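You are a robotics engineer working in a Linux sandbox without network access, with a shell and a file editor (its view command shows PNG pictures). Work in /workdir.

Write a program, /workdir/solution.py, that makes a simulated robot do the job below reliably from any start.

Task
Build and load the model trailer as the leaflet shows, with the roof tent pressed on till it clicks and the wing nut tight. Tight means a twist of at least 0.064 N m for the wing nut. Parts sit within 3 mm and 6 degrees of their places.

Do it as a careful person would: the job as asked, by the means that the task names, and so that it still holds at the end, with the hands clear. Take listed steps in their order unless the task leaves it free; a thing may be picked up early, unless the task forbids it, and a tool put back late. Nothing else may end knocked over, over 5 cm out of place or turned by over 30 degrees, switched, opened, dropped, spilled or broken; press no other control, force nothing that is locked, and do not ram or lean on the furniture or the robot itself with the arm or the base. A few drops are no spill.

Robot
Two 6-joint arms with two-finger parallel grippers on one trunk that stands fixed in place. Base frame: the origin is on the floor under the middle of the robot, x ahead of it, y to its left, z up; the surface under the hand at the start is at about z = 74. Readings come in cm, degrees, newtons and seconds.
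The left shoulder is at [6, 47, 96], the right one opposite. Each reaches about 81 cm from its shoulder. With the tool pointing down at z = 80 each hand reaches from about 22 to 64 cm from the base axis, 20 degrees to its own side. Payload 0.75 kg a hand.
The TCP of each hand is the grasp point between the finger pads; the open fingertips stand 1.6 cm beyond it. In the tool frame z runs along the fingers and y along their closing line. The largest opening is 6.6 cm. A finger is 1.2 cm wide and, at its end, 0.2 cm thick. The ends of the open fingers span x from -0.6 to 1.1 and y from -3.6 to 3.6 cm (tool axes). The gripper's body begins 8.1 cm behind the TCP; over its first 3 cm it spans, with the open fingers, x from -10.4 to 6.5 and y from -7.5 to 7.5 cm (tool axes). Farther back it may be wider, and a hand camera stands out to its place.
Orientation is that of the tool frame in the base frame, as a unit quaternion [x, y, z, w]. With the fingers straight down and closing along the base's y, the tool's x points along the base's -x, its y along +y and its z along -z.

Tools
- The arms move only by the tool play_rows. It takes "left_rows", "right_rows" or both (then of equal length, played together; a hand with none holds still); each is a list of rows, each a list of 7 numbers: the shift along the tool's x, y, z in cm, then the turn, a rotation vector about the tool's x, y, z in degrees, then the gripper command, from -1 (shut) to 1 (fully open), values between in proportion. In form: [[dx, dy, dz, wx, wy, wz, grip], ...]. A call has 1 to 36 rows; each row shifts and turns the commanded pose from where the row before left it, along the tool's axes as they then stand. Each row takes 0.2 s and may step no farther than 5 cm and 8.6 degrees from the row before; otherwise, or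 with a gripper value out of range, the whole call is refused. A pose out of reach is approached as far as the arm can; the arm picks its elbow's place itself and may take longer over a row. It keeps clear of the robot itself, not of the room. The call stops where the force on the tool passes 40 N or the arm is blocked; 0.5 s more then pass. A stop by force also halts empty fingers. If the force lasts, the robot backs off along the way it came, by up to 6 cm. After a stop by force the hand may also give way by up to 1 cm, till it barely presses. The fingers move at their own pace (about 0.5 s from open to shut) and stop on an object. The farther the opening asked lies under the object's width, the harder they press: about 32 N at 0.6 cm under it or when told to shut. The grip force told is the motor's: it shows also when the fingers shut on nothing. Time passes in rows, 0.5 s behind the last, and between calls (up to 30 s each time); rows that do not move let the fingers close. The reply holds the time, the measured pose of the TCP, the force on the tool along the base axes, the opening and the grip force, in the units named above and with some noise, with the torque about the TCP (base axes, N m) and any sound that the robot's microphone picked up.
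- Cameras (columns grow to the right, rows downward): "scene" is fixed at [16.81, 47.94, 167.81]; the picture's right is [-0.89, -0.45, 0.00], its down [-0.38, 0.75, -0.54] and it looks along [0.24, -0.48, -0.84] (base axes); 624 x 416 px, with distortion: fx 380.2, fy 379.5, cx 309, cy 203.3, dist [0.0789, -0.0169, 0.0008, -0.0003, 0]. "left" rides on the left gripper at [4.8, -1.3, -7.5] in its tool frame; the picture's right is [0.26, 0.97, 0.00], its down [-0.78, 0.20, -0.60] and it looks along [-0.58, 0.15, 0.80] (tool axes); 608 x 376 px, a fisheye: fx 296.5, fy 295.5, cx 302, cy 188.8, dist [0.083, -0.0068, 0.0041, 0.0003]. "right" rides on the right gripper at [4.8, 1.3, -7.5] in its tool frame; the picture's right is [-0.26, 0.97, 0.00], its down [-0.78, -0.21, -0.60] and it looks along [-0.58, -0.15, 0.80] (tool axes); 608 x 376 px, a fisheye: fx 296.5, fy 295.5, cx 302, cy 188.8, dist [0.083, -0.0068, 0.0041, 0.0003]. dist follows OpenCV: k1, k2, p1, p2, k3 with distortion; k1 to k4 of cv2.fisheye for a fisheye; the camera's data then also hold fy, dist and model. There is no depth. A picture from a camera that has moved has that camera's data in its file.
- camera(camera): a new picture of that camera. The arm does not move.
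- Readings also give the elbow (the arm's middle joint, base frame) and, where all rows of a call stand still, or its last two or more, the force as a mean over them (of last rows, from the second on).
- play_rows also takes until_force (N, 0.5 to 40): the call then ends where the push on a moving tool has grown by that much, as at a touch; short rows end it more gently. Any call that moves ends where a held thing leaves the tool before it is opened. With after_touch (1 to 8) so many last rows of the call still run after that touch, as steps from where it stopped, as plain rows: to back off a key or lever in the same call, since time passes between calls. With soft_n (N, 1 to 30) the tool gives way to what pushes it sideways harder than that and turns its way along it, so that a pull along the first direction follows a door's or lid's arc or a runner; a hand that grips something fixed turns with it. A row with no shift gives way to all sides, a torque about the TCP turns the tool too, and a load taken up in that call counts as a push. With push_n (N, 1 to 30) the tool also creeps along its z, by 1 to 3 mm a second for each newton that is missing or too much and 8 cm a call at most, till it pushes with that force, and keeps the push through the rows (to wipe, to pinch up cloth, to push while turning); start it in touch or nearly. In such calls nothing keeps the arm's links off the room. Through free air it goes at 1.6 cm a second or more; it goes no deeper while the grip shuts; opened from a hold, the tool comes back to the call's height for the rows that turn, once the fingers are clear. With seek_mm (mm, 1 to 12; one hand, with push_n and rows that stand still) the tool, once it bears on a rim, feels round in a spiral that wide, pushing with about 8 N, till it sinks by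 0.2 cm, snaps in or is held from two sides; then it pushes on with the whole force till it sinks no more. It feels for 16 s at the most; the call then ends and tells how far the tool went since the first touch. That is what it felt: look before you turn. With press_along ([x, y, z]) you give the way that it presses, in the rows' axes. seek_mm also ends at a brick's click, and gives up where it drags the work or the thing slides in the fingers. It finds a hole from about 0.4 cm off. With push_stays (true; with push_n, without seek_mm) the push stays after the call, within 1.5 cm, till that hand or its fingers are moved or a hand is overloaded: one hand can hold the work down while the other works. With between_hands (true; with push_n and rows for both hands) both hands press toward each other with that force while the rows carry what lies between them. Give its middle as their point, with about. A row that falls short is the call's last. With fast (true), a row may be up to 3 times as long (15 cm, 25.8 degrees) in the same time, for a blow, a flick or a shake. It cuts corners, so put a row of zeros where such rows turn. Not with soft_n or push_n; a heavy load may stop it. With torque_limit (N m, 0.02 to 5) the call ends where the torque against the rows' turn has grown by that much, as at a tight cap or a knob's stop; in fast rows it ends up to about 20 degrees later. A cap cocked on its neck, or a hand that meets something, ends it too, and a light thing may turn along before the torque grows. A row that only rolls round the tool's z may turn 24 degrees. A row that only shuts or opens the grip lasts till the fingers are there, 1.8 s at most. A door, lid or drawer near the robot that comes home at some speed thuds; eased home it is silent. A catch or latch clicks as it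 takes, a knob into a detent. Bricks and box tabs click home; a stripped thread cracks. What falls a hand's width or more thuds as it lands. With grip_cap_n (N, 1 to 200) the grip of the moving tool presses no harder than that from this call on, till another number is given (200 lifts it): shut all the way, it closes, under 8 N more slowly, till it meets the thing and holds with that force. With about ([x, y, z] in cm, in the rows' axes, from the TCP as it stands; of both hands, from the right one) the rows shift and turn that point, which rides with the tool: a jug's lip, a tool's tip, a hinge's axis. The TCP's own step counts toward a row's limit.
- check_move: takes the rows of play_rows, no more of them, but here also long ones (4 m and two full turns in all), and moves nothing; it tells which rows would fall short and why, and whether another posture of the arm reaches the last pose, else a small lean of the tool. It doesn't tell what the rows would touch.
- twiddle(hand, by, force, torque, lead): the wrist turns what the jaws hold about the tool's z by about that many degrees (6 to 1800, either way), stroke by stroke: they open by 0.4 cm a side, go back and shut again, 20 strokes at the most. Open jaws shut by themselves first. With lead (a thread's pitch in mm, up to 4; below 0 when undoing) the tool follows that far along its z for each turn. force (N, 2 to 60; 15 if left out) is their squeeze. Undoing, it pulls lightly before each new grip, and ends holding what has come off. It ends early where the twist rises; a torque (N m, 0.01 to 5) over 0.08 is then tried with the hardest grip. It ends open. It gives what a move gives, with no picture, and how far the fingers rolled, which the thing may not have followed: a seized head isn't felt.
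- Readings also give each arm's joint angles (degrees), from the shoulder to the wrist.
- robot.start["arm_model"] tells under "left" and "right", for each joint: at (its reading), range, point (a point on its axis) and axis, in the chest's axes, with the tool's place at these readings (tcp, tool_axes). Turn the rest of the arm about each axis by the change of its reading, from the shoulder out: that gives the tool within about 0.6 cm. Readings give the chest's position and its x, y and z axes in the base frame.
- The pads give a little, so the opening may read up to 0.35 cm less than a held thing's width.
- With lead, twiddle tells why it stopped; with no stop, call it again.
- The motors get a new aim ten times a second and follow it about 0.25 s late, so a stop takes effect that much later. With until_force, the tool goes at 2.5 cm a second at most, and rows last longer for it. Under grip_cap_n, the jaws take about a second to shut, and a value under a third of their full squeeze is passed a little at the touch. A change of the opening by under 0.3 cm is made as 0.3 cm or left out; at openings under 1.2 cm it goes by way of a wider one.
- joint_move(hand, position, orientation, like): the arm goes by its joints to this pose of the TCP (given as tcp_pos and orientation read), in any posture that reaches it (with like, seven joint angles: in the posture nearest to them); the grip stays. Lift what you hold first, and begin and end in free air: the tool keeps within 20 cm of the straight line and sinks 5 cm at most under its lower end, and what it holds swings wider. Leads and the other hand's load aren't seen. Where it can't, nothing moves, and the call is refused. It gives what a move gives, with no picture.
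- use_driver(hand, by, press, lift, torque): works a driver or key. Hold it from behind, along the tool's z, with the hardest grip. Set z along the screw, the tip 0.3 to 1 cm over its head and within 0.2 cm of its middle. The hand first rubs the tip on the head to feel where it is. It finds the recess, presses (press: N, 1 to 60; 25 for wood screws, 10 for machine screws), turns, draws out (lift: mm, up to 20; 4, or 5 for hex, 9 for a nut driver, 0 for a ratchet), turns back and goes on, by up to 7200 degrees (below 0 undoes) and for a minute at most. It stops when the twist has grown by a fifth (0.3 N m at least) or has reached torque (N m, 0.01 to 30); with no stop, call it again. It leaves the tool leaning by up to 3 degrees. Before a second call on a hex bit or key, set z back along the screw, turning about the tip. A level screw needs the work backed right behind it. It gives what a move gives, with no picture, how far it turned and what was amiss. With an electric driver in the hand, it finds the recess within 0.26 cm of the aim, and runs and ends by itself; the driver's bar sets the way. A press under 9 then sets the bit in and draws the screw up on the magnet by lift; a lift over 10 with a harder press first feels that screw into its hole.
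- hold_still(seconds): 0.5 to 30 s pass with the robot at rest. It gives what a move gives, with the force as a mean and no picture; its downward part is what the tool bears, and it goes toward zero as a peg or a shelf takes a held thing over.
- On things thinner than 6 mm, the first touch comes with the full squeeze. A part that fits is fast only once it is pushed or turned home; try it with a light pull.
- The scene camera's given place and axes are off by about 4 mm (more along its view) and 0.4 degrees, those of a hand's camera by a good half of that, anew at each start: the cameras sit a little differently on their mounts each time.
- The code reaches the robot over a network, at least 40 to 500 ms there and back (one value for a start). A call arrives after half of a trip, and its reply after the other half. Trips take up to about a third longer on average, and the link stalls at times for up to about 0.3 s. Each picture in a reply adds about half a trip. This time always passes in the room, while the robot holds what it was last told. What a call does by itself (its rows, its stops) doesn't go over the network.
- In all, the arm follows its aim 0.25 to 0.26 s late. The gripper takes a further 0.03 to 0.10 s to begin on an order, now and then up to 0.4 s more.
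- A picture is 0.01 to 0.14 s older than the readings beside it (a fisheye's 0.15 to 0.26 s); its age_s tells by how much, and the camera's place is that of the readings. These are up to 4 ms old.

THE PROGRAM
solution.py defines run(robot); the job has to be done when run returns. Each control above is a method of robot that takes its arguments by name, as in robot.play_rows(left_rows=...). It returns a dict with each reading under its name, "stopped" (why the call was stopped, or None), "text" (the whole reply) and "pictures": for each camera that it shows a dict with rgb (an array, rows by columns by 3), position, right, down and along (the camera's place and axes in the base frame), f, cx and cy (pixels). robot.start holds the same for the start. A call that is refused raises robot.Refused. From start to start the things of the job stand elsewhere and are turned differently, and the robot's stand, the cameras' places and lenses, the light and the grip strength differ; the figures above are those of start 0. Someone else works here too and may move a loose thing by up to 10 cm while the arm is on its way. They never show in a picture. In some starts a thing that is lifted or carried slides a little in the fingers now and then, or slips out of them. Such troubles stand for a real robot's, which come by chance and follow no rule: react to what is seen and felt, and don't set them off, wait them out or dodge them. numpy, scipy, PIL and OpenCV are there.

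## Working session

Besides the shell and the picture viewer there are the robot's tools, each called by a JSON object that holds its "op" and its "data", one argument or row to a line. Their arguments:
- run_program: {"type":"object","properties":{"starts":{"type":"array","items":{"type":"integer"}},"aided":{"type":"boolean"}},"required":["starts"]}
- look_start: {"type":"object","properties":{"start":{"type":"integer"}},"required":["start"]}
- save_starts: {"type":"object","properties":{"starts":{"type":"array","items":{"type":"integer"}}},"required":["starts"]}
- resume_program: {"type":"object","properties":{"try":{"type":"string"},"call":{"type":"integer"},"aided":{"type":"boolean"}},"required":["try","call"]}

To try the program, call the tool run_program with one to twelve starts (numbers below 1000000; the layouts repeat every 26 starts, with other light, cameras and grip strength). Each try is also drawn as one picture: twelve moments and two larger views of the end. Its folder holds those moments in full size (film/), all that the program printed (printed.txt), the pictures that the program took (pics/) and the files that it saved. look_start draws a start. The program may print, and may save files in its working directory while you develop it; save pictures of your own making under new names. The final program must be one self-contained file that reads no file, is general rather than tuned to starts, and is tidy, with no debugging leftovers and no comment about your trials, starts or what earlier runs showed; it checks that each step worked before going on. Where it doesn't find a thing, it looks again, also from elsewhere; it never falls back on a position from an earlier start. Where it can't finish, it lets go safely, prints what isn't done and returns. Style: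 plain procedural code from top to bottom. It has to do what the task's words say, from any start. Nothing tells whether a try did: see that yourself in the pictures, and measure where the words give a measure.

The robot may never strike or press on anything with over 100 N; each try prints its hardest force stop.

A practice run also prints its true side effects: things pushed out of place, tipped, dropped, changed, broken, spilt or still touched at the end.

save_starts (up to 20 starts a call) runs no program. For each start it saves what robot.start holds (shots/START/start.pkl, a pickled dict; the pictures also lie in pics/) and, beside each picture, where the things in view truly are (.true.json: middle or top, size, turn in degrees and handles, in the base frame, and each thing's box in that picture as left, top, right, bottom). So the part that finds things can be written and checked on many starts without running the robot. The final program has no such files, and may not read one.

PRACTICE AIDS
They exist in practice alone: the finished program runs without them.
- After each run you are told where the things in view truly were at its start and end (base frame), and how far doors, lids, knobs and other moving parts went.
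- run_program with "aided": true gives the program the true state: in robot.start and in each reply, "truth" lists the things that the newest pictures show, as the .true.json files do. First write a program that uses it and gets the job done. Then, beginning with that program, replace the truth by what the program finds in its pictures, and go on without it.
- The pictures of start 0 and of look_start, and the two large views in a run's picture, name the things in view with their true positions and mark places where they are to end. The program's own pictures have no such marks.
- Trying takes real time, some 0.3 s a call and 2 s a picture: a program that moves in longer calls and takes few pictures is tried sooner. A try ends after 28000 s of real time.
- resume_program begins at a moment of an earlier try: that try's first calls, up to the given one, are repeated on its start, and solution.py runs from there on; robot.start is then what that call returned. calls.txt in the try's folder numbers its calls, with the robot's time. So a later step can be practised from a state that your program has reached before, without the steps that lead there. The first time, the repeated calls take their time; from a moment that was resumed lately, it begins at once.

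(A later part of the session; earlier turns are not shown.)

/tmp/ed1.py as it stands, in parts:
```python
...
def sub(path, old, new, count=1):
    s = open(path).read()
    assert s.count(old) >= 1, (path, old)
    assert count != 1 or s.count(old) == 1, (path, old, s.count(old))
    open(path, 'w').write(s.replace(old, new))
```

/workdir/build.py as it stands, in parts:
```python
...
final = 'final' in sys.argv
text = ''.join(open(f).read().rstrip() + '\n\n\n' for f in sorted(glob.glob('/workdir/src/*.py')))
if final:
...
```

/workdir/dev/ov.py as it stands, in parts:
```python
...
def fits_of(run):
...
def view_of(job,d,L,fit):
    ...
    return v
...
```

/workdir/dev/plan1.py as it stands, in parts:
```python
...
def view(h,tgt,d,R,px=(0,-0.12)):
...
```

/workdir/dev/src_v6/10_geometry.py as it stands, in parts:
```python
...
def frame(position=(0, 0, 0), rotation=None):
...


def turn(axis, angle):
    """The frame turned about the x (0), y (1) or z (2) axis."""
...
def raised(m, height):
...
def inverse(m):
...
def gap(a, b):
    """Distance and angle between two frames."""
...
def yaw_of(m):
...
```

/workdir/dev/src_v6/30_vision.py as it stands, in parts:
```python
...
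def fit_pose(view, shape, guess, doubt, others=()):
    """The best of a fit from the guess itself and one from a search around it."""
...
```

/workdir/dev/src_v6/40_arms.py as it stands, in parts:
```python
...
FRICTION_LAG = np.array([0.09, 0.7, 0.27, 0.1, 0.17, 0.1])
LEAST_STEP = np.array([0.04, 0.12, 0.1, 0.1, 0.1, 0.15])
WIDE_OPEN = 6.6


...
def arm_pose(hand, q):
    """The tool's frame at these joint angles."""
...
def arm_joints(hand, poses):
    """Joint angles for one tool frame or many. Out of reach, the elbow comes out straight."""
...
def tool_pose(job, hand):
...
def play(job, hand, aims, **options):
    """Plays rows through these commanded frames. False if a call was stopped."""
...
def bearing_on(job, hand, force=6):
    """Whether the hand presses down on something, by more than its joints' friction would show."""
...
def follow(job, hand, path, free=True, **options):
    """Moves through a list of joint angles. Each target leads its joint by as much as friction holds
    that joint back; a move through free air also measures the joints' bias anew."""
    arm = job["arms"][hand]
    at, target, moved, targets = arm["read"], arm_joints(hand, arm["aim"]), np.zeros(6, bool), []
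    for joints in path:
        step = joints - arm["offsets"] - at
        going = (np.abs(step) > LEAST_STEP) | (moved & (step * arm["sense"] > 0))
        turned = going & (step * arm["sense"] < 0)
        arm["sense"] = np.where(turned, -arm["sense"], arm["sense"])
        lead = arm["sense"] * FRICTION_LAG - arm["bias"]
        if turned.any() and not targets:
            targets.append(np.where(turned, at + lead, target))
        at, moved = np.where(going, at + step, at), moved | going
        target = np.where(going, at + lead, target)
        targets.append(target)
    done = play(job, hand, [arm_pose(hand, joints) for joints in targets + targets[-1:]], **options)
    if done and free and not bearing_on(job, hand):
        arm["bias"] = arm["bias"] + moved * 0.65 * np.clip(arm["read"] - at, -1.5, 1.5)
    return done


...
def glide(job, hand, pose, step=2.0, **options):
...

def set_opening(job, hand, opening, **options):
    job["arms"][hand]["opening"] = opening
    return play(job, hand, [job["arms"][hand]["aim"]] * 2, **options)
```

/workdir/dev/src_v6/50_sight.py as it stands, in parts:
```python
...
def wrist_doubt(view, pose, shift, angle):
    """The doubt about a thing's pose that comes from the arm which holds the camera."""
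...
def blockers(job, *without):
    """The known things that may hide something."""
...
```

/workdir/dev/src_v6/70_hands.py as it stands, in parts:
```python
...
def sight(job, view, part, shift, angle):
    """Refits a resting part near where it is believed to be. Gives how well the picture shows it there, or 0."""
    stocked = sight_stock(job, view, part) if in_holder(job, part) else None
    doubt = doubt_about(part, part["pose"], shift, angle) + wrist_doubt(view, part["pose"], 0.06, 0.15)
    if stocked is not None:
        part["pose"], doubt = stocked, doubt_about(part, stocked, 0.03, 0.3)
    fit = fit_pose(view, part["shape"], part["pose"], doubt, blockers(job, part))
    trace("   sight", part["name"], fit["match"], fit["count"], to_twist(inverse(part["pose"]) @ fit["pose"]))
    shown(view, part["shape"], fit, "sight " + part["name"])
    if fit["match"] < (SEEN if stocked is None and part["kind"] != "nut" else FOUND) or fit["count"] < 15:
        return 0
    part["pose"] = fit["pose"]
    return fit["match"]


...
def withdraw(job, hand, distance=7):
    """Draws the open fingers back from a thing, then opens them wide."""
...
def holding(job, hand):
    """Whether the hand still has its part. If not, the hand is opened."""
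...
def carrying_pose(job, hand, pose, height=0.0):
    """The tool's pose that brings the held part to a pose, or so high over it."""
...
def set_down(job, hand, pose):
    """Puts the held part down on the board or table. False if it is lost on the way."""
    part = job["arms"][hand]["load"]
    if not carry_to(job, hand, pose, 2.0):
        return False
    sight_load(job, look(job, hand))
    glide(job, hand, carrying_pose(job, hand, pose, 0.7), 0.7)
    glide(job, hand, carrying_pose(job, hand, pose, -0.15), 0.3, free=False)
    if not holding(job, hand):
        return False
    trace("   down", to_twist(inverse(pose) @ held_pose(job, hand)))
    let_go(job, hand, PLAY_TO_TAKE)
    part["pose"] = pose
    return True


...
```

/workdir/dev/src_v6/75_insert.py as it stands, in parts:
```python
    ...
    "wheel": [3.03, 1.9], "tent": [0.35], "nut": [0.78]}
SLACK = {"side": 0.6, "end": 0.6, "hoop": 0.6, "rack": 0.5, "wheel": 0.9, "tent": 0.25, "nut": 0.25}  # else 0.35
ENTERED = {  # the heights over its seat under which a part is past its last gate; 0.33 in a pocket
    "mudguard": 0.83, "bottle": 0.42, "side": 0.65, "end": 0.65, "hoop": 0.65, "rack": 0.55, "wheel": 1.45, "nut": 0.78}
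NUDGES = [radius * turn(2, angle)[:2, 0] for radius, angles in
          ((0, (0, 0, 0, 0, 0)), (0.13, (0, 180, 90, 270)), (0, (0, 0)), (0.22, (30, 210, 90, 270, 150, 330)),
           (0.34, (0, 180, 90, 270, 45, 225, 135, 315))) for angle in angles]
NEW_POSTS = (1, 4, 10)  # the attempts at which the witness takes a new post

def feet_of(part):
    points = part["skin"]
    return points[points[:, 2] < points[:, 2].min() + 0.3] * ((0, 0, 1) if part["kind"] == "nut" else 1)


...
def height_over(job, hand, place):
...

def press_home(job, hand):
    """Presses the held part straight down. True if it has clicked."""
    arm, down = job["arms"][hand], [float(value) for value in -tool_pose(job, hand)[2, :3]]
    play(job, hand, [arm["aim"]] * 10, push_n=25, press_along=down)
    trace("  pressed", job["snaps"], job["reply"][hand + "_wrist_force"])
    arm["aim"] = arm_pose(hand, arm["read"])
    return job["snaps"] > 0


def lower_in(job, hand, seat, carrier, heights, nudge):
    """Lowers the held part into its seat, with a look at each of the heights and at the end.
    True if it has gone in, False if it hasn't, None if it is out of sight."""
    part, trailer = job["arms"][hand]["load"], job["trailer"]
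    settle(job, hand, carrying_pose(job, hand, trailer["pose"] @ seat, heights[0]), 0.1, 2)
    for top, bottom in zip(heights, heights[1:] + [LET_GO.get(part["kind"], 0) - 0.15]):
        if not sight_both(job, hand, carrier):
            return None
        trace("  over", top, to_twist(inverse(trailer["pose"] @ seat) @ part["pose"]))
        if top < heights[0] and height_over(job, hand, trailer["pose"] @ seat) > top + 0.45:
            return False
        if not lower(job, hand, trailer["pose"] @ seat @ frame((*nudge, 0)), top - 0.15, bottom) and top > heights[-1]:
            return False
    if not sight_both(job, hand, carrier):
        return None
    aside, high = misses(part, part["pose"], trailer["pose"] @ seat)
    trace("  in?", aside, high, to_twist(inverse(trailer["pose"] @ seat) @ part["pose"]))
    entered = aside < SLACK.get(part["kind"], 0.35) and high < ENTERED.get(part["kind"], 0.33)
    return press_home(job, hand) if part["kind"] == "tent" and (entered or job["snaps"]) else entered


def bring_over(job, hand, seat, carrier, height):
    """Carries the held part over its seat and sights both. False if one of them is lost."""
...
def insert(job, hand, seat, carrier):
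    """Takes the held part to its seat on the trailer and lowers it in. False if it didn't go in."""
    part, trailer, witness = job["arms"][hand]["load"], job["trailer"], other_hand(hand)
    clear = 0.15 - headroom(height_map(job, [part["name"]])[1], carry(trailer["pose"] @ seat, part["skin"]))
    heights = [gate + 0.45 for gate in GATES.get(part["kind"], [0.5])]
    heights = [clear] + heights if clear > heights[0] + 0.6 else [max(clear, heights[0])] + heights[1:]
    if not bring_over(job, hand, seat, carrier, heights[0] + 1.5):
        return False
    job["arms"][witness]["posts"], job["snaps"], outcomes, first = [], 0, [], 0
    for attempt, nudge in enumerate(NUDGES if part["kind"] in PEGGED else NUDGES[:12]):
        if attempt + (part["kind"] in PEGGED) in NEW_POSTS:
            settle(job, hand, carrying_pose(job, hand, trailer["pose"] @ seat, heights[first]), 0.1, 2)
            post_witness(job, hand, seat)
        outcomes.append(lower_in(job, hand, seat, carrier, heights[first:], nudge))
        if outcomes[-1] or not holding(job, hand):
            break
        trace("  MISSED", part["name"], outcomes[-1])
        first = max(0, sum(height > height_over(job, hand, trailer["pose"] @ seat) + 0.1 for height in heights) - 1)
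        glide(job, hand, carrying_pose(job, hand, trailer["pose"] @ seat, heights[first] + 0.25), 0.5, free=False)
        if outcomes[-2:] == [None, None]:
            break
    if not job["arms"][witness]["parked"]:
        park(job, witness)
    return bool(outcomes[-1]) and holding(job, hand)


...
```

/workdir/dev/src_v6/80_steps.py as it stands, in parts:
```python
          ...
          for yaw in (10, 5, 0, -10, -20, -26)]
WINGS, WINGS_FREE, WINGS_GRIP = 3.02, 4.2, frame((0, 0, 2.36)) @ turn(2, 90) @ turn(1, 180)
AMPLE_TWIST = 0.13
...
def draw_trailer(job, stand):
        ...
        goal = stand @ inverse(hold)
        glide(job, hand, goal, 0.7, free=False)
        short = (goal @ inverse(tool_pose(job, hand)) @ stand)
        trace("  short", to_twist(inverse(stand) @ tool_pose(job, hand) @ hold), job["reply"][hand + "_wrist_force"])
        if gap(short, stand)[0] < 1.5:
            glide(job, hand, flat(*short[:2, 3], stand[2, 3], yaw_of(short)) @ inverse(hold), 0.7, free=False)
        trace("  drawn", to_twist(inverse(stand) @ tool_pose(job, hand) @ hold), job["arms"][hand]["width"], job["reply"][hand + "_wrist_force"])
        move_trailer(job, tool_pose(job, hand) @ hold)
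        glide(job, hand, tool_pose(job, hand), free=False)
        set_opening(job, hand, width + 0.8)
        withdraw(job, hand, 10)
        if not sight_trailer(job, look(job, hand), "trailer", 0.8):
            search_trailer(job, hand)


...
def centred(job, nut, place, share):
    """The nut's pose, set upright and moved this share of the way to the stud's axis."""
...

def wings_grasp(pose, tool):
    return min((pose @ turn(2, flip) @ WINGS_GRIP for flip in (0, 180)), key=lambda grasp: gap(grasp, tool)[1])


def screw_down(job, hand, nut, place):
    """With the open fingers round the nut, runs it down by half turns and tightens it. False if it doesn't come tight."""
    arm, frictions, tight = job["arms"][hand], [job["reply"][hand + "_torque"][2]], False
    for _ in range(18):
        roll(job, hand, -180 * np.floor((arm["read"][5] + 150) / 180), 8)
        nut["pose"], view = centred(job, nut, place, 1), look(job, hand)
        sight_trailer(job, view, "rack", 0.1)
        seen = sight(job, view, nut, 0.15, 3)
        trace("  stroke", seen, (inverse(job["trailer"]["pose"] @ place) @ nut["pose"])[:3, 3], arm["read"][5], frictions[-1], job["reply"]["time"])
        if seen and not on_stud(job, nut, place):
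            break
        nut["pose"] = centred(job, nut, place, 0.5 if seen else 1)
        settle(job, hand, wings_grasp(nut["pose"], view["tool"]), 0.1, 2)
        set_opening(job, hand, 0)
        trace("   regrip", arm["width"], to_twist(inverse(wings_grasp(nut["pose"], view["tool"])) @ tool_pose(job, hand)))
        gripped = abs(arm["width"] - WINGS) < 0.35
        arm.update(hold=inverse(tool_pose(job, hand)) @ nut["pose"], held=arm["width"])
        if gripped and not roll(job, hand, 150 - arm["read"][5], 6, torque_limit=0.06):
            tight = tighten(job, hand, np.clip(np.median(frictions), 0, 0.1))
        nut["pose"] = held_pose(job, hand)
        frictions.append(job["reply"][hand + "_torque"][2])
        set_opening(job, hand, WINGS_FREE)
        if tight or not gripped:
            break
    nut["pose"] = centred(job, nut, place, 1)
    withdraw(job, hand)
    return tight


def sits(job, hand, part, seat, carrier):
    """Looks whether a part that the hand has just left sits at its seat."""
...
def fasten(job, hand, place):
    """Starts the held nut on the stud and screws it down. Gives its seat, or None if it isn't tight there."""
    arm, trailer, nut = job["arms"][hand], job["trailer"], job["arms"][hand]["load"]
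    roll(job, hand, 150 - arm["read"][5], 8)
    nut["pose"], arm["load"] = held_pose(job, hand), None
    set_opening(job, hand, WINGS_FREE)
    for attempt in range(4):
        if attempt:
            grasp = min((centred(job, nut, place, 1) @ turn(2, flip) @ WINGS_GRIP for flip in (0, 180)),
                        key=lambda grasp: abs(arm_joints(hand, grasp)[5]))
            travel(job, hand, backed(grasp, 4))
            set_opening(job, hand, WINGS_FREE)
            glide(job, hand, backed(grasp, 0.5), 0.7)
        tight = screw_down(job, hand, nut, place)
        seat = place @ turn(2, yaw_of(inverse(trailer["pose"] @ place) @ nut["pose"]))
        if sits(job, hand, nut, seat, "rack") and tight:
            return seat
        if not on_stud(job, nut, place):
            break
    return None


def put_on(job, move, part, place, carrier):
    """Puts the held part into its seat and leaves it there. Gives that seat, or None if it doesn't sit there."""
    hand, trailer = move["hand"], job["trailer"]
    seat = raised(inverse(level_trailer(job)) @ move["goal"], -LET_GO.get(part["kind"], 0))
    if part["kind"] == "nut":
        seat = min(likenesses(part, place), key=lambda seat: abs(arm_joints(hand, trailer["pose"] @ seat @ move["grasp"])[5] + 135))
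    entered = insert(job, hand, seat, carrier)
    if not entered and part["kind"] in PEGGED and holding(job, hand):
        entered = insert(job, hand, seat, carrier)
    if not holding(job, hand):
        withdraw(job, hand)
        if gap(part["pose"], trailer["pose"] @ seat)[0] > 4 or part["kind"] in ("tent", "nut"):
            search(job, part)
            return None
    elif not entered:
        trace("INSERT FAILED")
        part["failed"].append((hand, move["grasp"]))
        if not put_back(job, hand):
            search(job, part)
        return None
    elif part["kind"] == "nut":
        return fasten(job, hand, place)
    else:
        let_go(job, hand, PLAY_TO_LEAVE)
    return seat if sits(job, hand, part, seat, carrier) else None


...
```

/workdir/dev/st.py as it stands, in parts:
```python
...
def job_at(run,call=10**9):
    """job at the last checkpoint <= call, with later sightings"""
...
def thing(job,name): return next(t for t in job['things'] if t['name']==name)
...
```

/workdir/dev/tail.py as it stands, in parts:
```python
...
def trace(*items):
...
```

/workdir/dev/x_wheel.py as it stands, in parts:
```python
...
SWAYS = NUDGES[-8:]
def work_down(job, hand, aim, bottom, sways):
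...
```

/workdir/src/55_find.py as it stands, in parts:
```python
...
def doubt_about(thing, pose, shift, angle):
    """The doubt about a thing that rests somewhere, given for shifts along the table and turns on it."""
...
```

```bash
cd /workdir/dev; cat > n1.py <<'EOF'
from ov import *
for run in sys.argv[1:]:
    d,L,F=fits_of(run);job=job_at(run,40)
    nut=thing(job,'nut 1');done=set()
    for f in F:
        if f['label']!='sight nut 1' or f['call'] in done: continue
        done.add(f['call'])
        v=view_of(job,d,L,f)
        for t in job['things']: t['pose'],t['seat']=f['things'][t['name']]
        p=nut['pose'];out=[]
        for yaw in range(0,180,30):
            g=p@turn(2,yaw)
            fit=fit_pose(v,nut['shape'],g,doubt_about(nut,g,0.15,8)+wrist_doubt(v,g,0.06,0.15),blockers(job,nut))
            out.append(f"{fit['match']:.2f}/{fit['count']:.0f}/{yaw_of(inverse(p)@fit['pose']):.0f}")
        print(run,f['call'],f"z {p[2,3]:.1f} was {f['match']:.2f}/{f['count']:.0f} |",*out,flush=True)
EOF
timeout 550 python3 n1.py 026_start143 026_start140 026_start149
```

```text
026_start143 890 z 74.8 was 0.80/52 | 0.78/51/-2 0.56/37/27 0.47/31/64 0.47/24/95 0.47/25/120 0.46/29/147
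026_start143 893 z 74.8 was 0.74/56 | 0.76/58/-0 0.48/36/30 0.46/36/69 0.42/31/96 0.44/31/123 0.42/31/155
026_start143 909 z 74.0 was 0.76/56 | 0.79/58/1 0.46/34/28 0.38/26/60 0.47/27/87 0.42/30/125 0.46/33/155
026_start143 912 z 73.8 was 0.86/67 | 0.84/66/-1 0.53/43/23 0.57/37/69 0.46/36/94 0.49/39/118 0.57/46/144
026_start143 934 z 91.6 was 0.55/43 | 0.50/41/8 0.83/67/38 0.55/41/63 0.45/35/95 0.44/36/119 0.47/38/155
026_start143 942 z 91.6 was 0.34/23 | 0.42/27/-5 0.36/24/28 0.71/38/73 0.71/39/73 0.48/31/123 0.41/26/154
026_start143 944 z 91.8 was 0.38/23 | 0.47/25/5 0.43/20/31 0.70/43/73 0.68/42/75 0.39/24/111 0.44/27/151
026_start143 946 z 91.7 was 0.42/28 | 0.41/28/-1 0.51/27/32 0.64/41/72 0.46/30/90 0.44/29/123 0.52/35/150
026_start143 951 z 91.7 was 0.51/41 | 0.53/43/-4 0.48/38/31 0.88/58/72 0.53/41/92 0.51/40/119 0.50/40/152
026_start143 959 z 91.8 was 0.40/28 | 0.47/32/-3 0.45/30/30 0.78/43/69 0.48/31/87 0.42/28/126 0.49/33/154
026_start143 964 z 91.3 was 0.44/36 | 0.42/34/-2 0.47/37/26 0.75/49/68 0.49/38/92 0.41/33/118 0.43/35/151
026_start143 972 z 91.5 was 0.45/31 | 0.49/33/-3 0.41/28/31 0.81/44/70 0.77/43/70 0.47/31/127 0.46/31/156
026_start143 977 z 91.5 was 0.48/39 | 0.48/39/-9 0.47/38/25 0.82/54/70 0.56/43/92 0.44/35/117 0.50/40/137
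026_start143 985 z 91.6 was 0.44/30 | 0.49/32/-1 0.46/31/31 0.71/39/71 0.70/38/72 0.45/30/127 0.46/30/157
026_start140 868 z 74.7 was 0.76/46 | 0.77/47/1 0.53/30/20 0.36/22/61 0.46/23/95 0.37/22/120 0.46/28/162
026_start140 871 z 74.8 was 0.80/56 | 0.81/58/-0 0.55/38/31 0.38/27/62 0.46/31/90 0.44/31/116 0.47/34/158
026_start140 886 z 73.9 was 0.63/43 | 0.59/41/1 0.33/22/24 0.39/22/60 0.29/19/90 0.32/21/120 0.43/28/158
026_start140 889 z 73.8 was 0.77/60 | 0.76/60/-0 0.43/33/25 0.46/34/60 0.38/28/88 0.50/38/120 0.44/34/148
026_start140 919 z 91.5 was 0.75/61 | 0.74/61/-1 0.53/44/26 0.46/36/57 0.51/41/94 0.52/43/125 0.48/40/152
026_start140 926 z 91.7 was 0.67/55 | 0.64/52/1 0.55/44/28 0.61/39/64 0.49/37/85 0.48/39/120 0.51/42/144
026_start140 933 z 91.6 was 0.67/55 | 0.65/54/-0 0.47/38/27 0.49/38/51 0.45/35/85 0.45/37/124 0.48/39/154
026_start140 940 z 91.5 was 0.71/58 | 0.71/58/0 0.51/42/24 0.48/38/58 0.46/36/92 0.46/38/126 0.49/40/147
026_start140 947 z 91.5 was 0.71/58 | 0.71/58/0 0.49/40/25 0.47/36/53 0.45/36/93 0.49/40/116 0.54/44/145
026_start140 954 z 91.6 was 0.67/55 | 0.68/56/1 0.52/42/27 0.51/33/63 0.45/34/82 0.48/39/116 0.48/39/159
026_start140 961 z 91.4 was 0.68/55 | 0.68/55/-0 0.50/41/31 0.47/37/62 0.40/32/90 0.47/39/128 0.55/45/144
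026_start140 967 z 91.3 was 0.64/53 | 0.63/52/1 0.48/39/29 0.42/32/63 0.45/35/88 0.47/38/117 0.45/37/151
026_start140 973 z 91.3 was 0.71/53 | 0.71/53/-0 0.54/44/30 0.51/37/62 0.52/32/84 0.49/40/119 0.49/37/161
026_start140 980 z 91.4 was 0.65/53 | 0.69/56/1 0.51/42/27 0.48/37/62 0.44/34/89 0.43/36/120 0.49/41/148
026_start140 986 z 91.3 was 0.71/53 | 0.71/53/0 0.53/42/30 0.43/32/64 0.43/31/87 0.49/38/131 0.55/45/153
026_start140 1000 z 91.1 was 0.56/35 | 0.55/35/-0 0.46/29/31 0.45/24/60 0.39/23/91 0.43/25/121 0.46/28/154
026_start149 1021 z 73.9 was 0.79/54 | 0.79/54/-1 0.51/33/38 0.44/29/59 0.48/30/91 0.52/29/120 0.55/37/148
026_start149 1024 z 73.8 was 0.81/63 | 0.82/64/-0 0.48/37/28 0.46/34/59 0.43/31/89 0.52/33/118 0.46/35/151
026_start149 1039 z 73.9 was 0.83/56 | 0.81/55/0 0.48/32/18 0.45/29/57 0.45/25/90 0.45/30/121 0.53/36/157
026_start149 1042 z 73.9 was 0.76/59 | 0.80/62/-0 0.48/37/26 0.50/37/51 0.42/31/89 0.47/36/121 0.49/37/150
026_start149 1066 z 91.5 was 0.78/64 | 0.79/65/0 0.53/44/24 0.51/41/60 0.50/39/95 0.48/39/121 0.59/49/149
026_start149 1073 z 91.6 was 0.81/66 | 0.79/65/1 0.52/43/24 0.50/39/58 0.43/33/87 0.52/41/125 0.51/41/153
026_start149 1080 z 91.6 was 0.81/65 | 0.78/63/0 0.53/42/28 0.47/36/59 0.44/33/94 0.47/38/118 0.58/46/151
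026_start149 1087 z 91.5 was 0.76/61 | 0.76/62/0 0.53/43/29 0.45/36/57 0.45/34/84 0.50/40/119 0.52/43/152
026_start149 1093 z 91.4 was 0.77/63 | 0.77/63/-0 0.51/41/29 0.59/38/70 0.50/32/83 0.52/42/125 0.54/44/152
026_start149 1100 z 91.4 was 0.74/61 | 0.74/61/-0 0.52/42/24 0.44/34/61 0.49/31/83 0.48/39/120 0.55/45/157
026_start149 1107 z 91.6 was 0.70/57 | 0.69/56/0 0.49/40/29 0.50/38/69 0.52/34/85 0.52/42/119 0.52/42/150
026_start149 1113 z 91.6 was 0.77/62 | 0.77/63/2 0.54/44/28 0.47/37/63 0.44/35/96 0.49/39/117 0.53/41/152
026_start149 1120 z 91.4 was 0.80/65 | 0.81/65/0 0.51/42/27 0.51/40/57 0.41/32/93 0.47/38/117 0.57/45/148
026_start149 1127 z 91.4 was 0.80/65 | 0.78/64/-0 0.56/46/24 0.43/34/60 0.45/35/93 0.48/39/123 0.53/43/162
026_start149 1134 z 91.3 was 0.74/57 | 0.75/59/0 0.53/43/24 0.52/40/63 0.50/33/86 0.49/39/125 0.51/41/152
026_start149 1146 z 91.1 was 0.69/43 | 0.66/41/1 0.49/31/23 0.40/23/59 0.44/24/91 0.50/30/131 0.50/32/155
```

```bash
cd /workdir; grep -n "def doubt_about" -A12 src/*.py; grep -n "^FOUND\|SURELY_FOUND =" src/*.py; cat > /tmp/e1.py <<'EOF'
exec(open('/tmp/ed1.py').read())
A,H,I,S=('/workdir/src/'+n for n in ('40_arms.py','70_hands.py','75_insert.py','80_steps.py'))
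# arms
sub(A,'''LEAST_STEP = np.array([0.04, 0.12, 0.1, 0.1, 0.1, 0.15])
''','''LEAST_STEP = np.array([0.04, 0.12, 0.1, 0.1, 0.1, 0.15])
MOST_BIAS = np.array([0.6, 1.5, 1.8, 1.5, 1.2, 1.2])
''')
sub(A,'''    that joint back; a move through free air also measures the joints' bias anew."""''',
'''    that joint back. A move through free air measures the joints' bias anew; what is more than a joint
    can have is put down to the robot's aim lying elsewhere than reckoned."""''')
sub(A,'''        arm["bias"] = arm["bias"] + moved * 0.65 * np.clip(arm["read"] - at, -1.5, 1.5)
''','''        bias = arm["bias"] + moved * 0.65 * np.clip(arm["read"] - at, -1.5, 1.5)
        arm["bias"] = np.clip(bias, -MOST_BIAS, MOST_BIAS)
        arm["aim"] = arm_pose(hand, target + bias - arm["bias"])
''')
sub(A,'''def set_opening(job''','''def relax(job, hand):
    """Aims where the tool is, so that it doesn't spring away when the fingers open."""
    arm = job["arms"][hand]
    play(job, hand, [arm_pose(hand, arm["read"] - arm["bias"])] * 2)


def set_opening(job''')
# sight of the nut
sub(H,'''    fit = fit_pose(view, part["shape"], part["pose"], doubt, blockers(job, part))
    trace("   sight"''','''    fit = fit_pose(view, part["shape"], part["pose"], doubt, blockers(job, part))
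    for spin in range(0, 180, 30) if part["kind"] == "nut" and fit["match"] < 0.65 else ():
        guess = part["pose"] @ turn(2, spin)
        spun = fit_pose(view, part["shape"], guess, doubt + doubt_about(part, guess, 0, 8), blockers(job, part))
        fit = spun if spun["match"] > max(0.6, fit["match"] + 0.05) else fit
    trace("   sight"''')
# insert
sub(I,'''"rack": 0.5, "wheel": 0.9,''','''"rack": 0.5, "wheel": 0.45,''')
sub(I,'''"rack": 0.55, "wheel": 1.45, "nut": 0.78}''','''"rack": 0.55, "nut": 0.78}''')
sub(I,'''NEW_POSTS = (1, 4, 10)''','''SWAYS = [share * nudge for share in (1, 1, 1.4) for nudge in NUDGES[-8:]]
NEW_POSTS = (1, 4, 10)''')
sub(I,'''((0, 0, 1) if part["kind"] == "nut" else 1)''','''((0, 0, 1) if part["kind"] in ("wheel", "nut") else 1)''')
sub(I,'''def press_home(job, hand):
    """Presses the held part straight down. True if it has clicked."""
    arm, down = job["arms"][hand], [float(value) for value in -tool_pose(job, hand)[2, :3]]
    play(job, hand, [arm["aim"]] * 10, push_n=25, press_along=down)
    trace("  pressed", job["snaps"], job["reply"][hand + "_wrist_force"])
    arm["aim"] = arm_pose(hand, arm["read"])
    return job["snaps"] > 0
''','''def work_down(job, hand, aim):
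    """Works the held wheel down the stud. Where it catches it is swayed, for lifting it could lift the rack."""
    sways, sway, height = iter(SWAYS), np.zeros(2), height_over(job, hand, aim)
    while sway is not None and height > 0.4 and holding(job, hand):
        glide(job, hand, carrying_pose(job, hand, aim @ frame((*sway, 0)), height - 0.55), 0.3, free=False)
        last, height = height, height_over(job, hand, aim)
        trace("  worked", height, sway, job["reply"][hand + "_wrist_force"])
        sway = next(sways, None) if last - height < 0.12 else sway / 2
    if holding(job, hand):
        glide(job, hand, carrying_pose(job, hand, aim, max(height - 0.55, -0.15)), 0.3, free=False)


def press_home(job, hand):
    """Presses the held tent straight down, harder and harder, and eases off again. True if it has clicked."""
    start = job["arms"][hand]["aim"]
    for depth in np.arange(0.6, 4.5, 0.35):
        if not play(job, hand, [raised(start, -depth)] * 3) or bearing_on(job, hand, 18 if job["snaps"] else 30):
            break
        trace("  pressing", depth, job["snaps"], job["reply"][hand + "_wrist_force"])
    trace("  pressed", depth, job["snaps"], job["reply"][hand + "_wrist_force"])
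    if holding(job, hand):
        play(job, hand, [start] * 2)
    else:
        relax(job, hand)
    return job["snaps"] > 0
''')
sub(I,'''        if top < heights[0] and height_over(job, hand, trailer["pose"] @ seat) > top + 0.45:
            return False
''','''        if top < heights[0] and height_over(job, hand, trailer["pose"] @ seat) > top + 0.45:
            return False
        if part["kind"] == "wheel" and top == heights[-1]:
            work_down(job, hand, trailer["pose"] @ seat)
            return True
''')
sub(I,'''    if not bring_over(job, hand, seat, carrier, heights[0] + 1.5):
        return False
    job["arms"][witness]["posts"], job["snaps"], outcomes, first = [], 0, [], 0
''','''    job["arms"][witness]["posts"], job["snaps"], outcomes, first = [], 0, [], 0
    if not bring_over(job, hand, seat, carrier, heights[0] + 1.5):
        return False
''')
sub(I,'''        outcomes.append(lower_in(job, hand, seat, carrier, heights[first:], nudge))
''','''        outcomes.append(lower_in(job, hand, seat, carrier, heights[first:], nudge) or clicked(job, part))
''') if 0 else None
sub(I,'''        if outcomes[-1] or not holding(job, hand):
            break
        trace("  MISSED"''','''        if outcomes[-1] or clicked(job, part) or not holding(job, hand):
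            break
        trace("  MISSED"''')
sub(I,'''    return bool(outcomes[-1]) and holding(job, hand)''','''    return (outcomes[-1] or clicked(job, part)) and holding(job, hand)''')
sub(I,'''def press_home(job, hand):''','''def clicked(job, part):
    return part["kind"] == "tent" and job["snaps"] > 0


def press_home(job, hand):''')
# steps
sub(S,'''WINGS, WINGS_FREE, WINGS_GRIP = 3.02, 4.2,''','''WINGS, WINGS_FREE, WINGS_GRIP = 3.02, 5.2,''')
sub(S,'''        glide(job, hand, tool_pose(job, hand), free=False)
        set_opening(job, hand, width + 0.8)''','''        relax(job, hand)
        set_opening(job, hand, width + 0.8)''')
sub(S,'''def wings_grasp(pose, tool):
    return min((pose @ turn(2, flip) @ WINGS_GRIP for flip in (0, 180)), key=lambda grasp: gap(grasp, tool)[1])
''','''def wings_grasp(hand, pose):
    """The grasp on the nut's wings that leaves the wrist room to turn it on."""
    grasps = (pose @ turn(2, flip) @ WINGS_GRIP for flip in (0, 180))
    return min(grasps, key=lambda grasp: abs(arm_joints(hand, grasp)[5] + 65))
''')
sub(S,'''wings_grasp(nut["pose"], view["tool"])''','''wings_grasp(hand, nut["pose"])''',2)
sub(S,'''            grasp = min((centred(job, nut, place, 1) @ turn(2, flip) @ WINGS_GRIP for flip in (0, 180)),
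                        key=lambda grasp: abs(arm_joints(hand, grasp)[5]))
''','''            grasp = wings_grasp(hand, centred(job, nut, place, 1))
''')
sub(S,'''    if not holding(job, hand):
        withdraw(job, hand)
        if gap(''','''    if not holding(job, hand):
        withdraw(job, hand)
        if clicked(job, part):
            part["pose"] = trailer["pose"] @ seat
        elif gap(''')
sub(S,'''    return seat if sits(job, hand, part, seat, carrier) else None''','''    return seat if sits(job, hand, part, seat, carrier) or clicked(job, part) else None''')
EOF
python3 /tmp/e1.py; python3 build.py; cat src/45_space.py src/50_sight.py
```

```text
src/55_find.py:241:def doubt_about(thing, pose, shift, angle):
src/55_find.py-242-    """The doubt about a thing that rests somewhere, given for shifts along the table and turns on it."""
src/55_find.py-243-    middle = frame(carry(pose, thing["skin"].mean(0)))
src/55_find.py-244-    return spinless(thing, seen_from(pose, middle, spread(shift, shift, 0.6 * shift, 0.7 * angle, 0.7 * angle, angle)))
src/55_find.py-245-
src/55_find.py-246-
src/55_find.py-247-def spinless(thing, doubt):
src/55_find.py-248-    """The doubt, less any turn of a round thing about its own axis."""
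src/55_find.py-249-    keep = np.diag([1, 1, 1, 1, 1, 0.01 if thing["kind"] in ROUND else 1])
src/55_find.py-250-    return keep @ doubt @ keep
src/55_find.py-251-
src/55_find.py-252-
src/55_find.py-253-def locate(job, thing, views, spots):
src/55_find.py:4:FOUND, SURELY_FOUND, GRID = 0.4, 0.7, 0.3
2742 lines
# ---------------------------------------------------------------------------------------------
# Free space: a map of how high things stand, against which the hand and its load are checked.
# ---------------------------------------------------------------------------------------------
CELL, MAP_CORNER, MAP_SIZE = 0.1, np.array([10, -75]), (900, 1500)
MARGINS = (0.1, 0.3, 0.6, 1.2, 2.0)
TRUNK = [block(10, 17.5, -75, 75, 70, 85)] + [block(10, 19.3, s * 39, s * 57, 70, 88) for s in SIDES]


def skin(solids, spacing):
    """Points spread over the surfaces of convex solids."""
    points = []
    for corners in solids:
        for a, b, c in corners[ConvexHull(corners).simplices]:
            n = int(max(np.linalg.norm([b - a, c - a, c - b], axis=1)) / spacing * 1.5) + 1
            i, j = np.nonzero(np.add.outer(np.arange(n + 1), np.arange(n + 1)) <= n)
            points.append(a + np.outer(i, b - a) / n + np.outer(j, c - a) / n)
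    points = np.concatenate([*solids, *points])
    return points[np.unique(np.round(points / spacing), axis=0, return_index=True)[1]]


def gripper_model():
    """The fingers and the housing as shapes, and surface points of a finger and of the gripper's body."""
    finger = finger_solids(1)
    tip, root = skin([np.concatenate(finger)], 0.25), skin(finger, 0.6)
    body = [block(-2.2, 2.2, -7.5, 7.5, -10.2, -7.0), block(3.6, 6.5, -3.6, 3.6, -11, -6.8),
            block(-10.4, 6.5, -3.2, 3.2, -15, -9.6), block(-3.5, 3.5, -3.5, 3.5, -24, -9.6)]
    return {"fingers": {side: make_shape(finger_solids(side)) for side in SIDES}, "housing": make_shape(body, spacing=5),
            "finger": np.vstack([tip[tip[:, 2] > -2], root[root[:, 2] < -2]]), "body": skin(body, 1.2)}


def height_map(job, without=(), bottoms=(0, np.inf)):
    """For each of the margins, the height of the things when they are grown by that margin.
    Only solids count whose bottoms lie between the given heights."""
    heights = np.full(MAP_SIZE, job["board"]["pose"][2, 3] - BOARD_THICK, np.float32)
    solids = [carry(thing["pose"], solid) for thing in job["things"] for solid in thing["shape"]["solids"]
              if thing["pose"] is not None and thing["name"] not in without]
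    solids = [solid for solid in TRUNK + solids if bottoms[0] < solid[:, 2].min() < bottoms[1]]
    for solid in sorted(solids, key=lambda solid: solid[:, 2].max()):
        cells = np.round((solid[:, 1::-1] - MAP_CORNER[::-1]) / CELL).astype(np.int32)
        cv2.fillConvexPoly(heights, cv2.convexHull(cells), float(solid[:, 2].max()))
    grown, kernels = [], [cv2.getStructuringElement(kind, (3, 3)) for kind in (cv2.MORPH_CROSS, cv2.MORPH_RECT)]
    for step in range(1, round(MARGINS[-1] / CELL) + 1):
        heights = cv2.dilate(heights, kernels[step % 2])
        if round(step * CELL, 2) in MARGINS:
            grown.append(heights + step * CELL)
    return grown


def heights_over(heights, points):
    cells = np.clip(np.round((points[:, :2] - MAP_CORNER) / CELL).astype(int), 0, np.array(MAP_SIZE) - 1)
    return points[:, 2] - heights[cells[:, 0], cells[:, 1]]


def headroom(heights, points):
    """How far the lowest of the points lies above a height map."""
    return heights_over(heights, points).min()


def finger_points(job, *openings):
    finger = job["gripper"]["finger"]
    return np.vstack([(finger + (0, opening / 2, 0)) * (1, side, 1) for side in SIDES for opening in openings])


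def clearance(job, space, pose, fingers):
    """0 if the hand at this pose would touch something, up to 3 with ample room."""
    fingers, body = carry(pose, fingers), carry(pose, job["gripper"]["body"])
    level = 0
    while level < 3 and headroom(space[level], fingers) > 0 and headroom(space[level + 2], body) > 0:
        level += 1
    return level


def limb_points(job, hand, joints):
    """Points on an arm from its elbow to its fingertips."""
    tool = arm_pose(hand, joints)
    forearm = np.linspace(backed(tool, HAND_LENGTH)[:3, 3], elbow_pose(hand, joints)[:3, 3], 8)
    gripper = np.vstack([job["gripper"]["body"][::3], finger_points(job, WIDE_OPEN)[::9]])
    return np.vstack([carry(tool, gripper), *(forearm[:, None] + 5 * unit(slab(1, 1, -1, 1)))])


def within_reach(hand, pose):
    """The pose, drawn level toward the shoulder as far as the arm needs it."""
    wrist = pose[:3, 3] - HAND_LENGTH * pose[:3, 2] - SHOULDERS[hand]
    allowed = np.sqrt(max(59.5**2 - wrist[2] ** 2, 1)) / np.hypot(wrist[0], wrist[1])
    return frame((*wrist[:2] * min(0, allowed - 1), 0)) @ pose


def travel_path(job, hand, goal):
    """Joint angles of the lowest way to a pose that keeps well above everything: up, across, down."""
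    arm, start = job["arms"][hand], tool_pose(job, hand)
    load = arm["load"]
    heights = height_map(job, [load["name"]] if load else [])[-1]
    points = [finger_points(job, arm["width"], arm["opening"])[::5], job["gripper"]["body"][::2]]
    points = np.vstack(points + ([carry(arm["hold"], load["skin"])] if load else []))
    ends = []
    for pose in (start, goal):
        rise = max(0.0, -headroom(heights, carry(pose, points)) + 0.3)
        ends.append(within_reach(hand, raised(pose, rise)) if rise else pose)
    for level in min(end[2, 3] for end in ends) + np.arange(0, 30, 2.0):
        up, over = (within_reach(hand, raised(end, level - end[2, 3])) if level > end[2, 3] else end for end in ends)
        across = swing_path(hand, arm_joints(hand, up), arm_joints(hand, over))
        if all(headroom(heights, carry(arm_pose(hand, joints), points)) > -0.3 for joints in across):
            break
    corners = [(start, ends[0]), (ends[0], up), None, (over, ends[1]), (ends[1], goal)]
    return [joints for pair in corners if pair is None or gap(*pair)[0] > 0.05
            for joints in (line_path(hand, *pair) if pair else across)]


def travel(job, hand, goal):
    """Takes a hand to a pose, after the other one has made way."""
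    if not job["arms"][other_hand(hand)]["parked"]:
        park(job, other_hand(hand))
    job["arms"][hand]["parked"] = False
    return follow(job, hand, travel_path(job, hand, goal))


def pointing(yaw, lean=0.0, toward=0.0):
    """The tool pointing down, then leaning toward a bearing. At yaw 0 its camera faces away from the robot."""
    return turn(2, toward) @ turn(1, -lean) @ turn(2, yaw - toward) @ turn(1, 180)


def park(job, hand):
    side = 1 if hand == "left" else -1
    job["arms"][hand]["parked"] = True
    return follow(job, hand, travel_path(job, hand, frame((32, 42 * side, 100)) @ pointing(0)))


# ---------------------------------------------------------------------------------------------
# Looking: pictures from the hands, and the errors of the cameras and joints.
# ---------------------------------------------------------------------------------------------


def camera_frame(picture):
    axes = np.array([picture["right"], picture["down"], picture["along"]]).T
    return frame(picture["position"], Rotation.from_matrix(axes).as_matrix())


def seen_from(pose, origin, doubt):
    """A doubt given in the frame origin, as a doubt in the frame pose."""
    m = adjoint(inverse(pose) @ origin)
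    return m @ doubt @ m.T


def measure_mount(job, hand, picture):
    """Where the camera truly sits on the tool, from how the open fingers show in its picture."""
    arm = job["arms"][hand]
    told = inverse(arm_pose(hand, arm["read"])) @ camera_frame(picture)
    marks = [(line + (0, side * arm["width"] / 2, 0), normal) for side in SIDES for line, normal in finger_model(side)[1]]
    screens = [block(0, 0.1, 0, 0.1, -30, -29)]
    doubt = seen_from(np.eye(4), told, spread(0.17, 0.17, 0.3, 0.17, 0.17, 0.17))
    fit = fit_pose(make_view(picture, told), make_shape([], marks, screens, 0.1), np.eye(4), doubt)
    return inverse(fit["pose"]) @ told if fit["match"] > 0.5 else told


def finger_blockers(job, tool, width, margin):
    return [(job["gripper"]["fingers"][side], tool @ frame((0, side * width / 2, 0)), margin) for side in SIDES]


def holder_blockers(job, hand):
    tool = tool_pose(job, hand)
    return [(job["gripper"]["housing"], tool, 0), *finger_blockers(job, tool, job["arms"][hand]["width"], 0.3)]


def aim_view(job, view):
    """Sets a hand view's camera and fingers by the present calibration."""
    arm = job["arms"][view["by"]]
    view["tool"] = arm_pose(view["by"], view["read"] + arm["offsets"])
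    view["camera"] = view["tool"] @ arm["mount"]
    view["hand"] = finger_blockers(job, view["tool"], view["width"], 0.1)
    return view


def take_view(job, hand):
    arm = job["arms"][hand]
    picture = job["robot"].camera(camera=hand)["pictures"][hand]
    view = aim_view(job, {**make_view(picture, None), "by": hand, "read": arm["read"], "width": arm["width"]})
    view["hand"] += holder_blockers(job, other_hand(hand)) if job["arms"][other_hand(hand)]["load"] else []
    return view


def look_pose(job, hand, point, distance, yaw, lean=0.0, toward=0.0, lowest=0.0):
    """An easy pose near the wished one from which the point shows between the fingertips, or None."""
    mount = job["arms"][hand]["mount"]
    ahead = mount[:3, 3] + unit((-0.38, -0.08 * mount[1, 3], 1)) * distance
    wish = pointing(yaw, lean, toward)
    turns = np.array([pointing(yaw + more, tilt, bearing) for more in (0, -30, 30, -60, 60)
                      for tilt in range(0, 56, 5) for bearing in range(0, 360, 30)])
    poses = frame(point) @ turns @ frame(-ahead)
    change = np.arccos(np.clip((np.einsum("nij,ij->n", turns, wish) - 2) / 2, -1, 1))
    costs = np.where(poses[:, 2, 3] > lowest, strain(hand, poses) + 2 * change, np.inf)
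    space, fingers = height_map(job), finger_points(job, WIDE_OPEN)
    for k in np.argsort(costs)[:60]:
        if costs[k] < np.inf and clearance(job, space, raised(poses[k], -2), fingers) == 3:
            return poses[k]
    return None


def find_board(picture, height):
    """The board's rough pose, from where the scene picture shows wood with plain table round it."""
    cell, corner = 0.5, np.array([0, -80])
    x, y = np.meshgrid(corner[0] + cell * np.arange(220), corner[1] + cell * np.arange(320), indexing="ij")
    local = carry(inverse(camera_frame(picture)), np.stack([x, y, np.full(x.shape, height)], -1))
    ground = cv2.remap(picture["rgb"], to_pixels(picture, local).astype(np.float32), None, cv2.INTER_LINEAR) + 4.0
    warmth, light = np.log(ground[..., 0] / ground[..., 2]), ground.max(2)
    lit = light > 0.45 * np.percentile(light, 95)
    table, wood = np.percentile(warmth[lit], (20, 95))
    evidence = (np.clip((2 * warmth - table - wood) / (0.5 * (wood - table)), -1, 1) * lit).astype(np.float32)
    best = (-np.inf, None)
    u, v = np.meshgrid(*[cell * np.arange(-100, 101)] * 2, indexing="ij")
    for yaw in np.arange(-40, 40.1, 2):
        c, s = np.cos(np.radians(yaw)), np.sin(np.radians(yaw))
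        beyond = np.maximum(np.abs(c * u + s * v) - BOARD_HALF[0], np.abs(c * v - s * u) - BOARD_HALF[1])
        pattern = np.select([beyond < -3, beyond < 0, beyond < 3], [0.3, 1, -1], 0).astype(np.float32)
        scores = cv2.filter2D(evidence, -1, pattern, borderType=cv2.BORDER_CONSTANT)
        at = np.unravel_index(scores.argmax(), scores.shape)
        if scores[at] > best[0]:
            best = (scores[at], flat(x[at], y[at], height, yaw))
    return best[1]


def calibrate(job, sightings):
    """Finds the joint offsets and the poses of the board and trailer that agree best with all sightings."""
    def poses_of(values):
        return {"board": flat(*values[12:16]), "trailer": flat(*values[16:18], values[14] + DECK_HEIGHT, values[18])}

    def misfit(values):
        poses, out = poses_of(values), [values[:12] / np.tile((1, 1, 1, 3, 3, 3), 2), (values[12:] - first[12:]) / 10]
        for view, name, seen, weight in sightings:
            offsets = values[6:12] if view["by"] == "right" else values[:6]
            camera = arm_pose(view["by"], view["read"] + offsets) @ job["arms"][view["by"]]["mount"]
            miss = weight @ to_twist(inverse(camera @ seen) @ poses[name])
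            out.append(miss / (1 + miss @ miss / 40) ** 0.25)
        return np.concatenate([*out, [(values[14] - TABLE_HEIGHT - BOARD_THICK) / 0.3]])

    board, trailer = job["board"]["pose"], job["trailer"]["pose"]
    first = np.r_[(*(job["arms"][hand]["offsets"] for hand in HANDS),
                   board[:3, 3], yaw_of(board), trailer[:2, 3], yaw_of(trailer))]
    values = least_squares(misfit, first, max_nfev=12).x
    job["arms"]["left"]["offsets"], job["arms"]["right"]["offsets"] = values[:6], values[6:12]
    for name, pose in poses_of(values).items():
        job[name]["pose"] = pose


def wrist_doubt(view, pose, shift, angle):
    """The doubt about a thing's pose that comes from the arm which holds the camera."""
    return seen_from(pose, view["tool"] @ frame((0, 0, -HAND_LENGTH / 2)), spread(*[shift] * 3, *[angle] * 3))


def sighting(view, name, fit):
    """A thing's pose as the camera saw it, with the weight that this deserves."""
    noise = np.linalg.inv(fit["info"] / 6 + 1e-4 * np.eye(6)) + wrist_doubt(view, fit["pose"], 0.07, 0.12)
    return view, name, inverse(view["camera"]) @ fit["pose"], np.linalg.cholesky(np.linalg.inv(noise)).T


def blockers(job, *without):
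    """The known things that may hide something."""
    return [(thing["shape"], thing["pose"], 0.1) for thing in job["things"]
            if thing["pose"] is not None and not any(thing is other for other in without)]
```

```bash
cd /workdir/dev; python3 ins2.py 026 | cut -c1-250; cat ins2.py | head -40
```

```text
    140       141       142       143       144       145       146       147       148       149       150       151      
  0 ddlRxwx?  lR?       ddlR?     ddlRxwx?  ddlU!SlR? ddlR?     ddlRxw?   ddlR?     ddlRxw?   lR?       ddlR?     ddlR?    
  1 L?        lR?       L?        Lxwx?     lR?       ddlR?     lRxw?     lR?       lR?       lR?       LU!SL?R?  L?       
  2 LU!SL?    lSlR?     L?        L?        lR?       llR?      lR?       Lxwx?     lR?       lRxw?     L?        L?       
  3 L?        lR?       lR?       lR?       lRxwx?    lG!lR?    lR?       lR?       lSlR?     lR?       LxwxF!LxwxxF!Lxw? lR?      
  4 lR?       lRxw???   lU!SlRU!R? lRxw??    lR?       lRxw?     lR??      lR?       lR????R?? lG!lRxw?  lR?       llRxw?   
  5 Lxwx?     lR?       Lxwx?     L?        L?        L?        Lxw?      L?        lR?       lR?       L?        L?       
  6 lL?       L?        lLxw?     L?        L?        L?        L?        L?        lR?       L?        L?        L?       
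  7 L?        lLxw?     L?        L?        L?        L??       Lxwxxxw?  Lxw?      Lxwxxxw?  Lxw?      L?        L?       
  8 Rw?       Rw??Rw??Rw? Rw?       Rw?       Rw?       Rwx?      Rw?       Rw?       Rwxxxwx?  Rwxxxwx?  Rwxxxw?   Rw?      
  9 Rw?       Rwx?      Rwx?      Rwx?      Rw?       Rw?       Rwx?      Rw?       Rwx?      Rwxxxw?   Rw?       Rw?      
 10 Rwx?      Rwx?      Rw?       Rwx?      Rwxx?     ddRwx?    Rwxx?     Rw?       Rwxxxw?   Rw?       Rwxx?     Rw?      
 11 Rw?       Rwxx?     Rwxx?     Rw?       Rwx?      Rw?       Rwxxxw?   Rwxx?     Rw?       Rwx?      Rwx?      Rwx?     
 12 Rw?       Rwx?      Rwx?      Rw?       Rw?       Rw?       Rwxxxwxxxx? Rw?       Rw?       Rwxxxwxxx? Rwxx?     Rwx?     
 13 Rwxx?     Rwx?      Rw?       Rwxxxw?   Rwx?      RU!Rw?    Rwx?      Rw?       Rw?       Rwx?      Rwxxxw?   Rwxxxwxx?
 14 Rw?       Rw?       Rw?       Rw?       Rwx?      ddnddRG!Rw? Rwxxxw?   Rwxxxw?   Rwxxxwx?  Rw?       Rwx?      Rwxxxw?  
 15 lR?       R?        lRxw?     lRxw?     lR?       lRG!Rxwxxxwxx? lRxwxxxwxxxxxxw???Rxwx?? lRxwx?    lRxwxxxwxx? Rxw?      lRxwx?    lR?      
 16 R?        R?        Rn?       Rn?       R?        Rn?       R?RF!RSSSSSSSrrrG!rrrr R?        R?        R?        Rxwn?     R?       
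 17 lRn?      lRn?      lRn?      lR??????  lRn?      lRT!xwxxxwxxxxxxwxxF!P! -         lRn?      lRn?      lRn?      lR????Rn? lRn?     
import glob,sys
rows={}
for f in sorted(glob.glob(f'/workdir/runs/{sys.argv[1]}*/trace.txt')):
    s=f.split('start')[1].split('/')[0];step=-1
    for l in open(f):
        if 'CHECKPOINT' in l: step=int(l.split()[2])
        r=rows.setdefault(step,{}).setdefault(s,'')
        for k,c in ((' MOVE ',None),('MISSED','x'),('POST','w'),('LOST','L!'),('INSERT FAILED','F!'),('NO GRASP','G!'),('UNSEEN CLOSE','U!'),('ELSEWHERE','E'),('SEARCH','S'),('NO PLAN','P!'),('REFOUND','T!'),('seated?','?'),('DRAW','d'),('NOTE play','n')):
            if k in l and 'snap' not in l: r+=c or (l.split()[4][0].upper() if 'True' in l else l.split()[4][0])
        rows[step][s]=r
S=sorted(rows[0]);print('   ',*(f'{s:9s}' for s in S))
for k,v in sorted(rows.items()):
    if 0<=k<18: print(f'{k:3d}',*(f'{v.get(s,"-"):9s}' for s in S))
```

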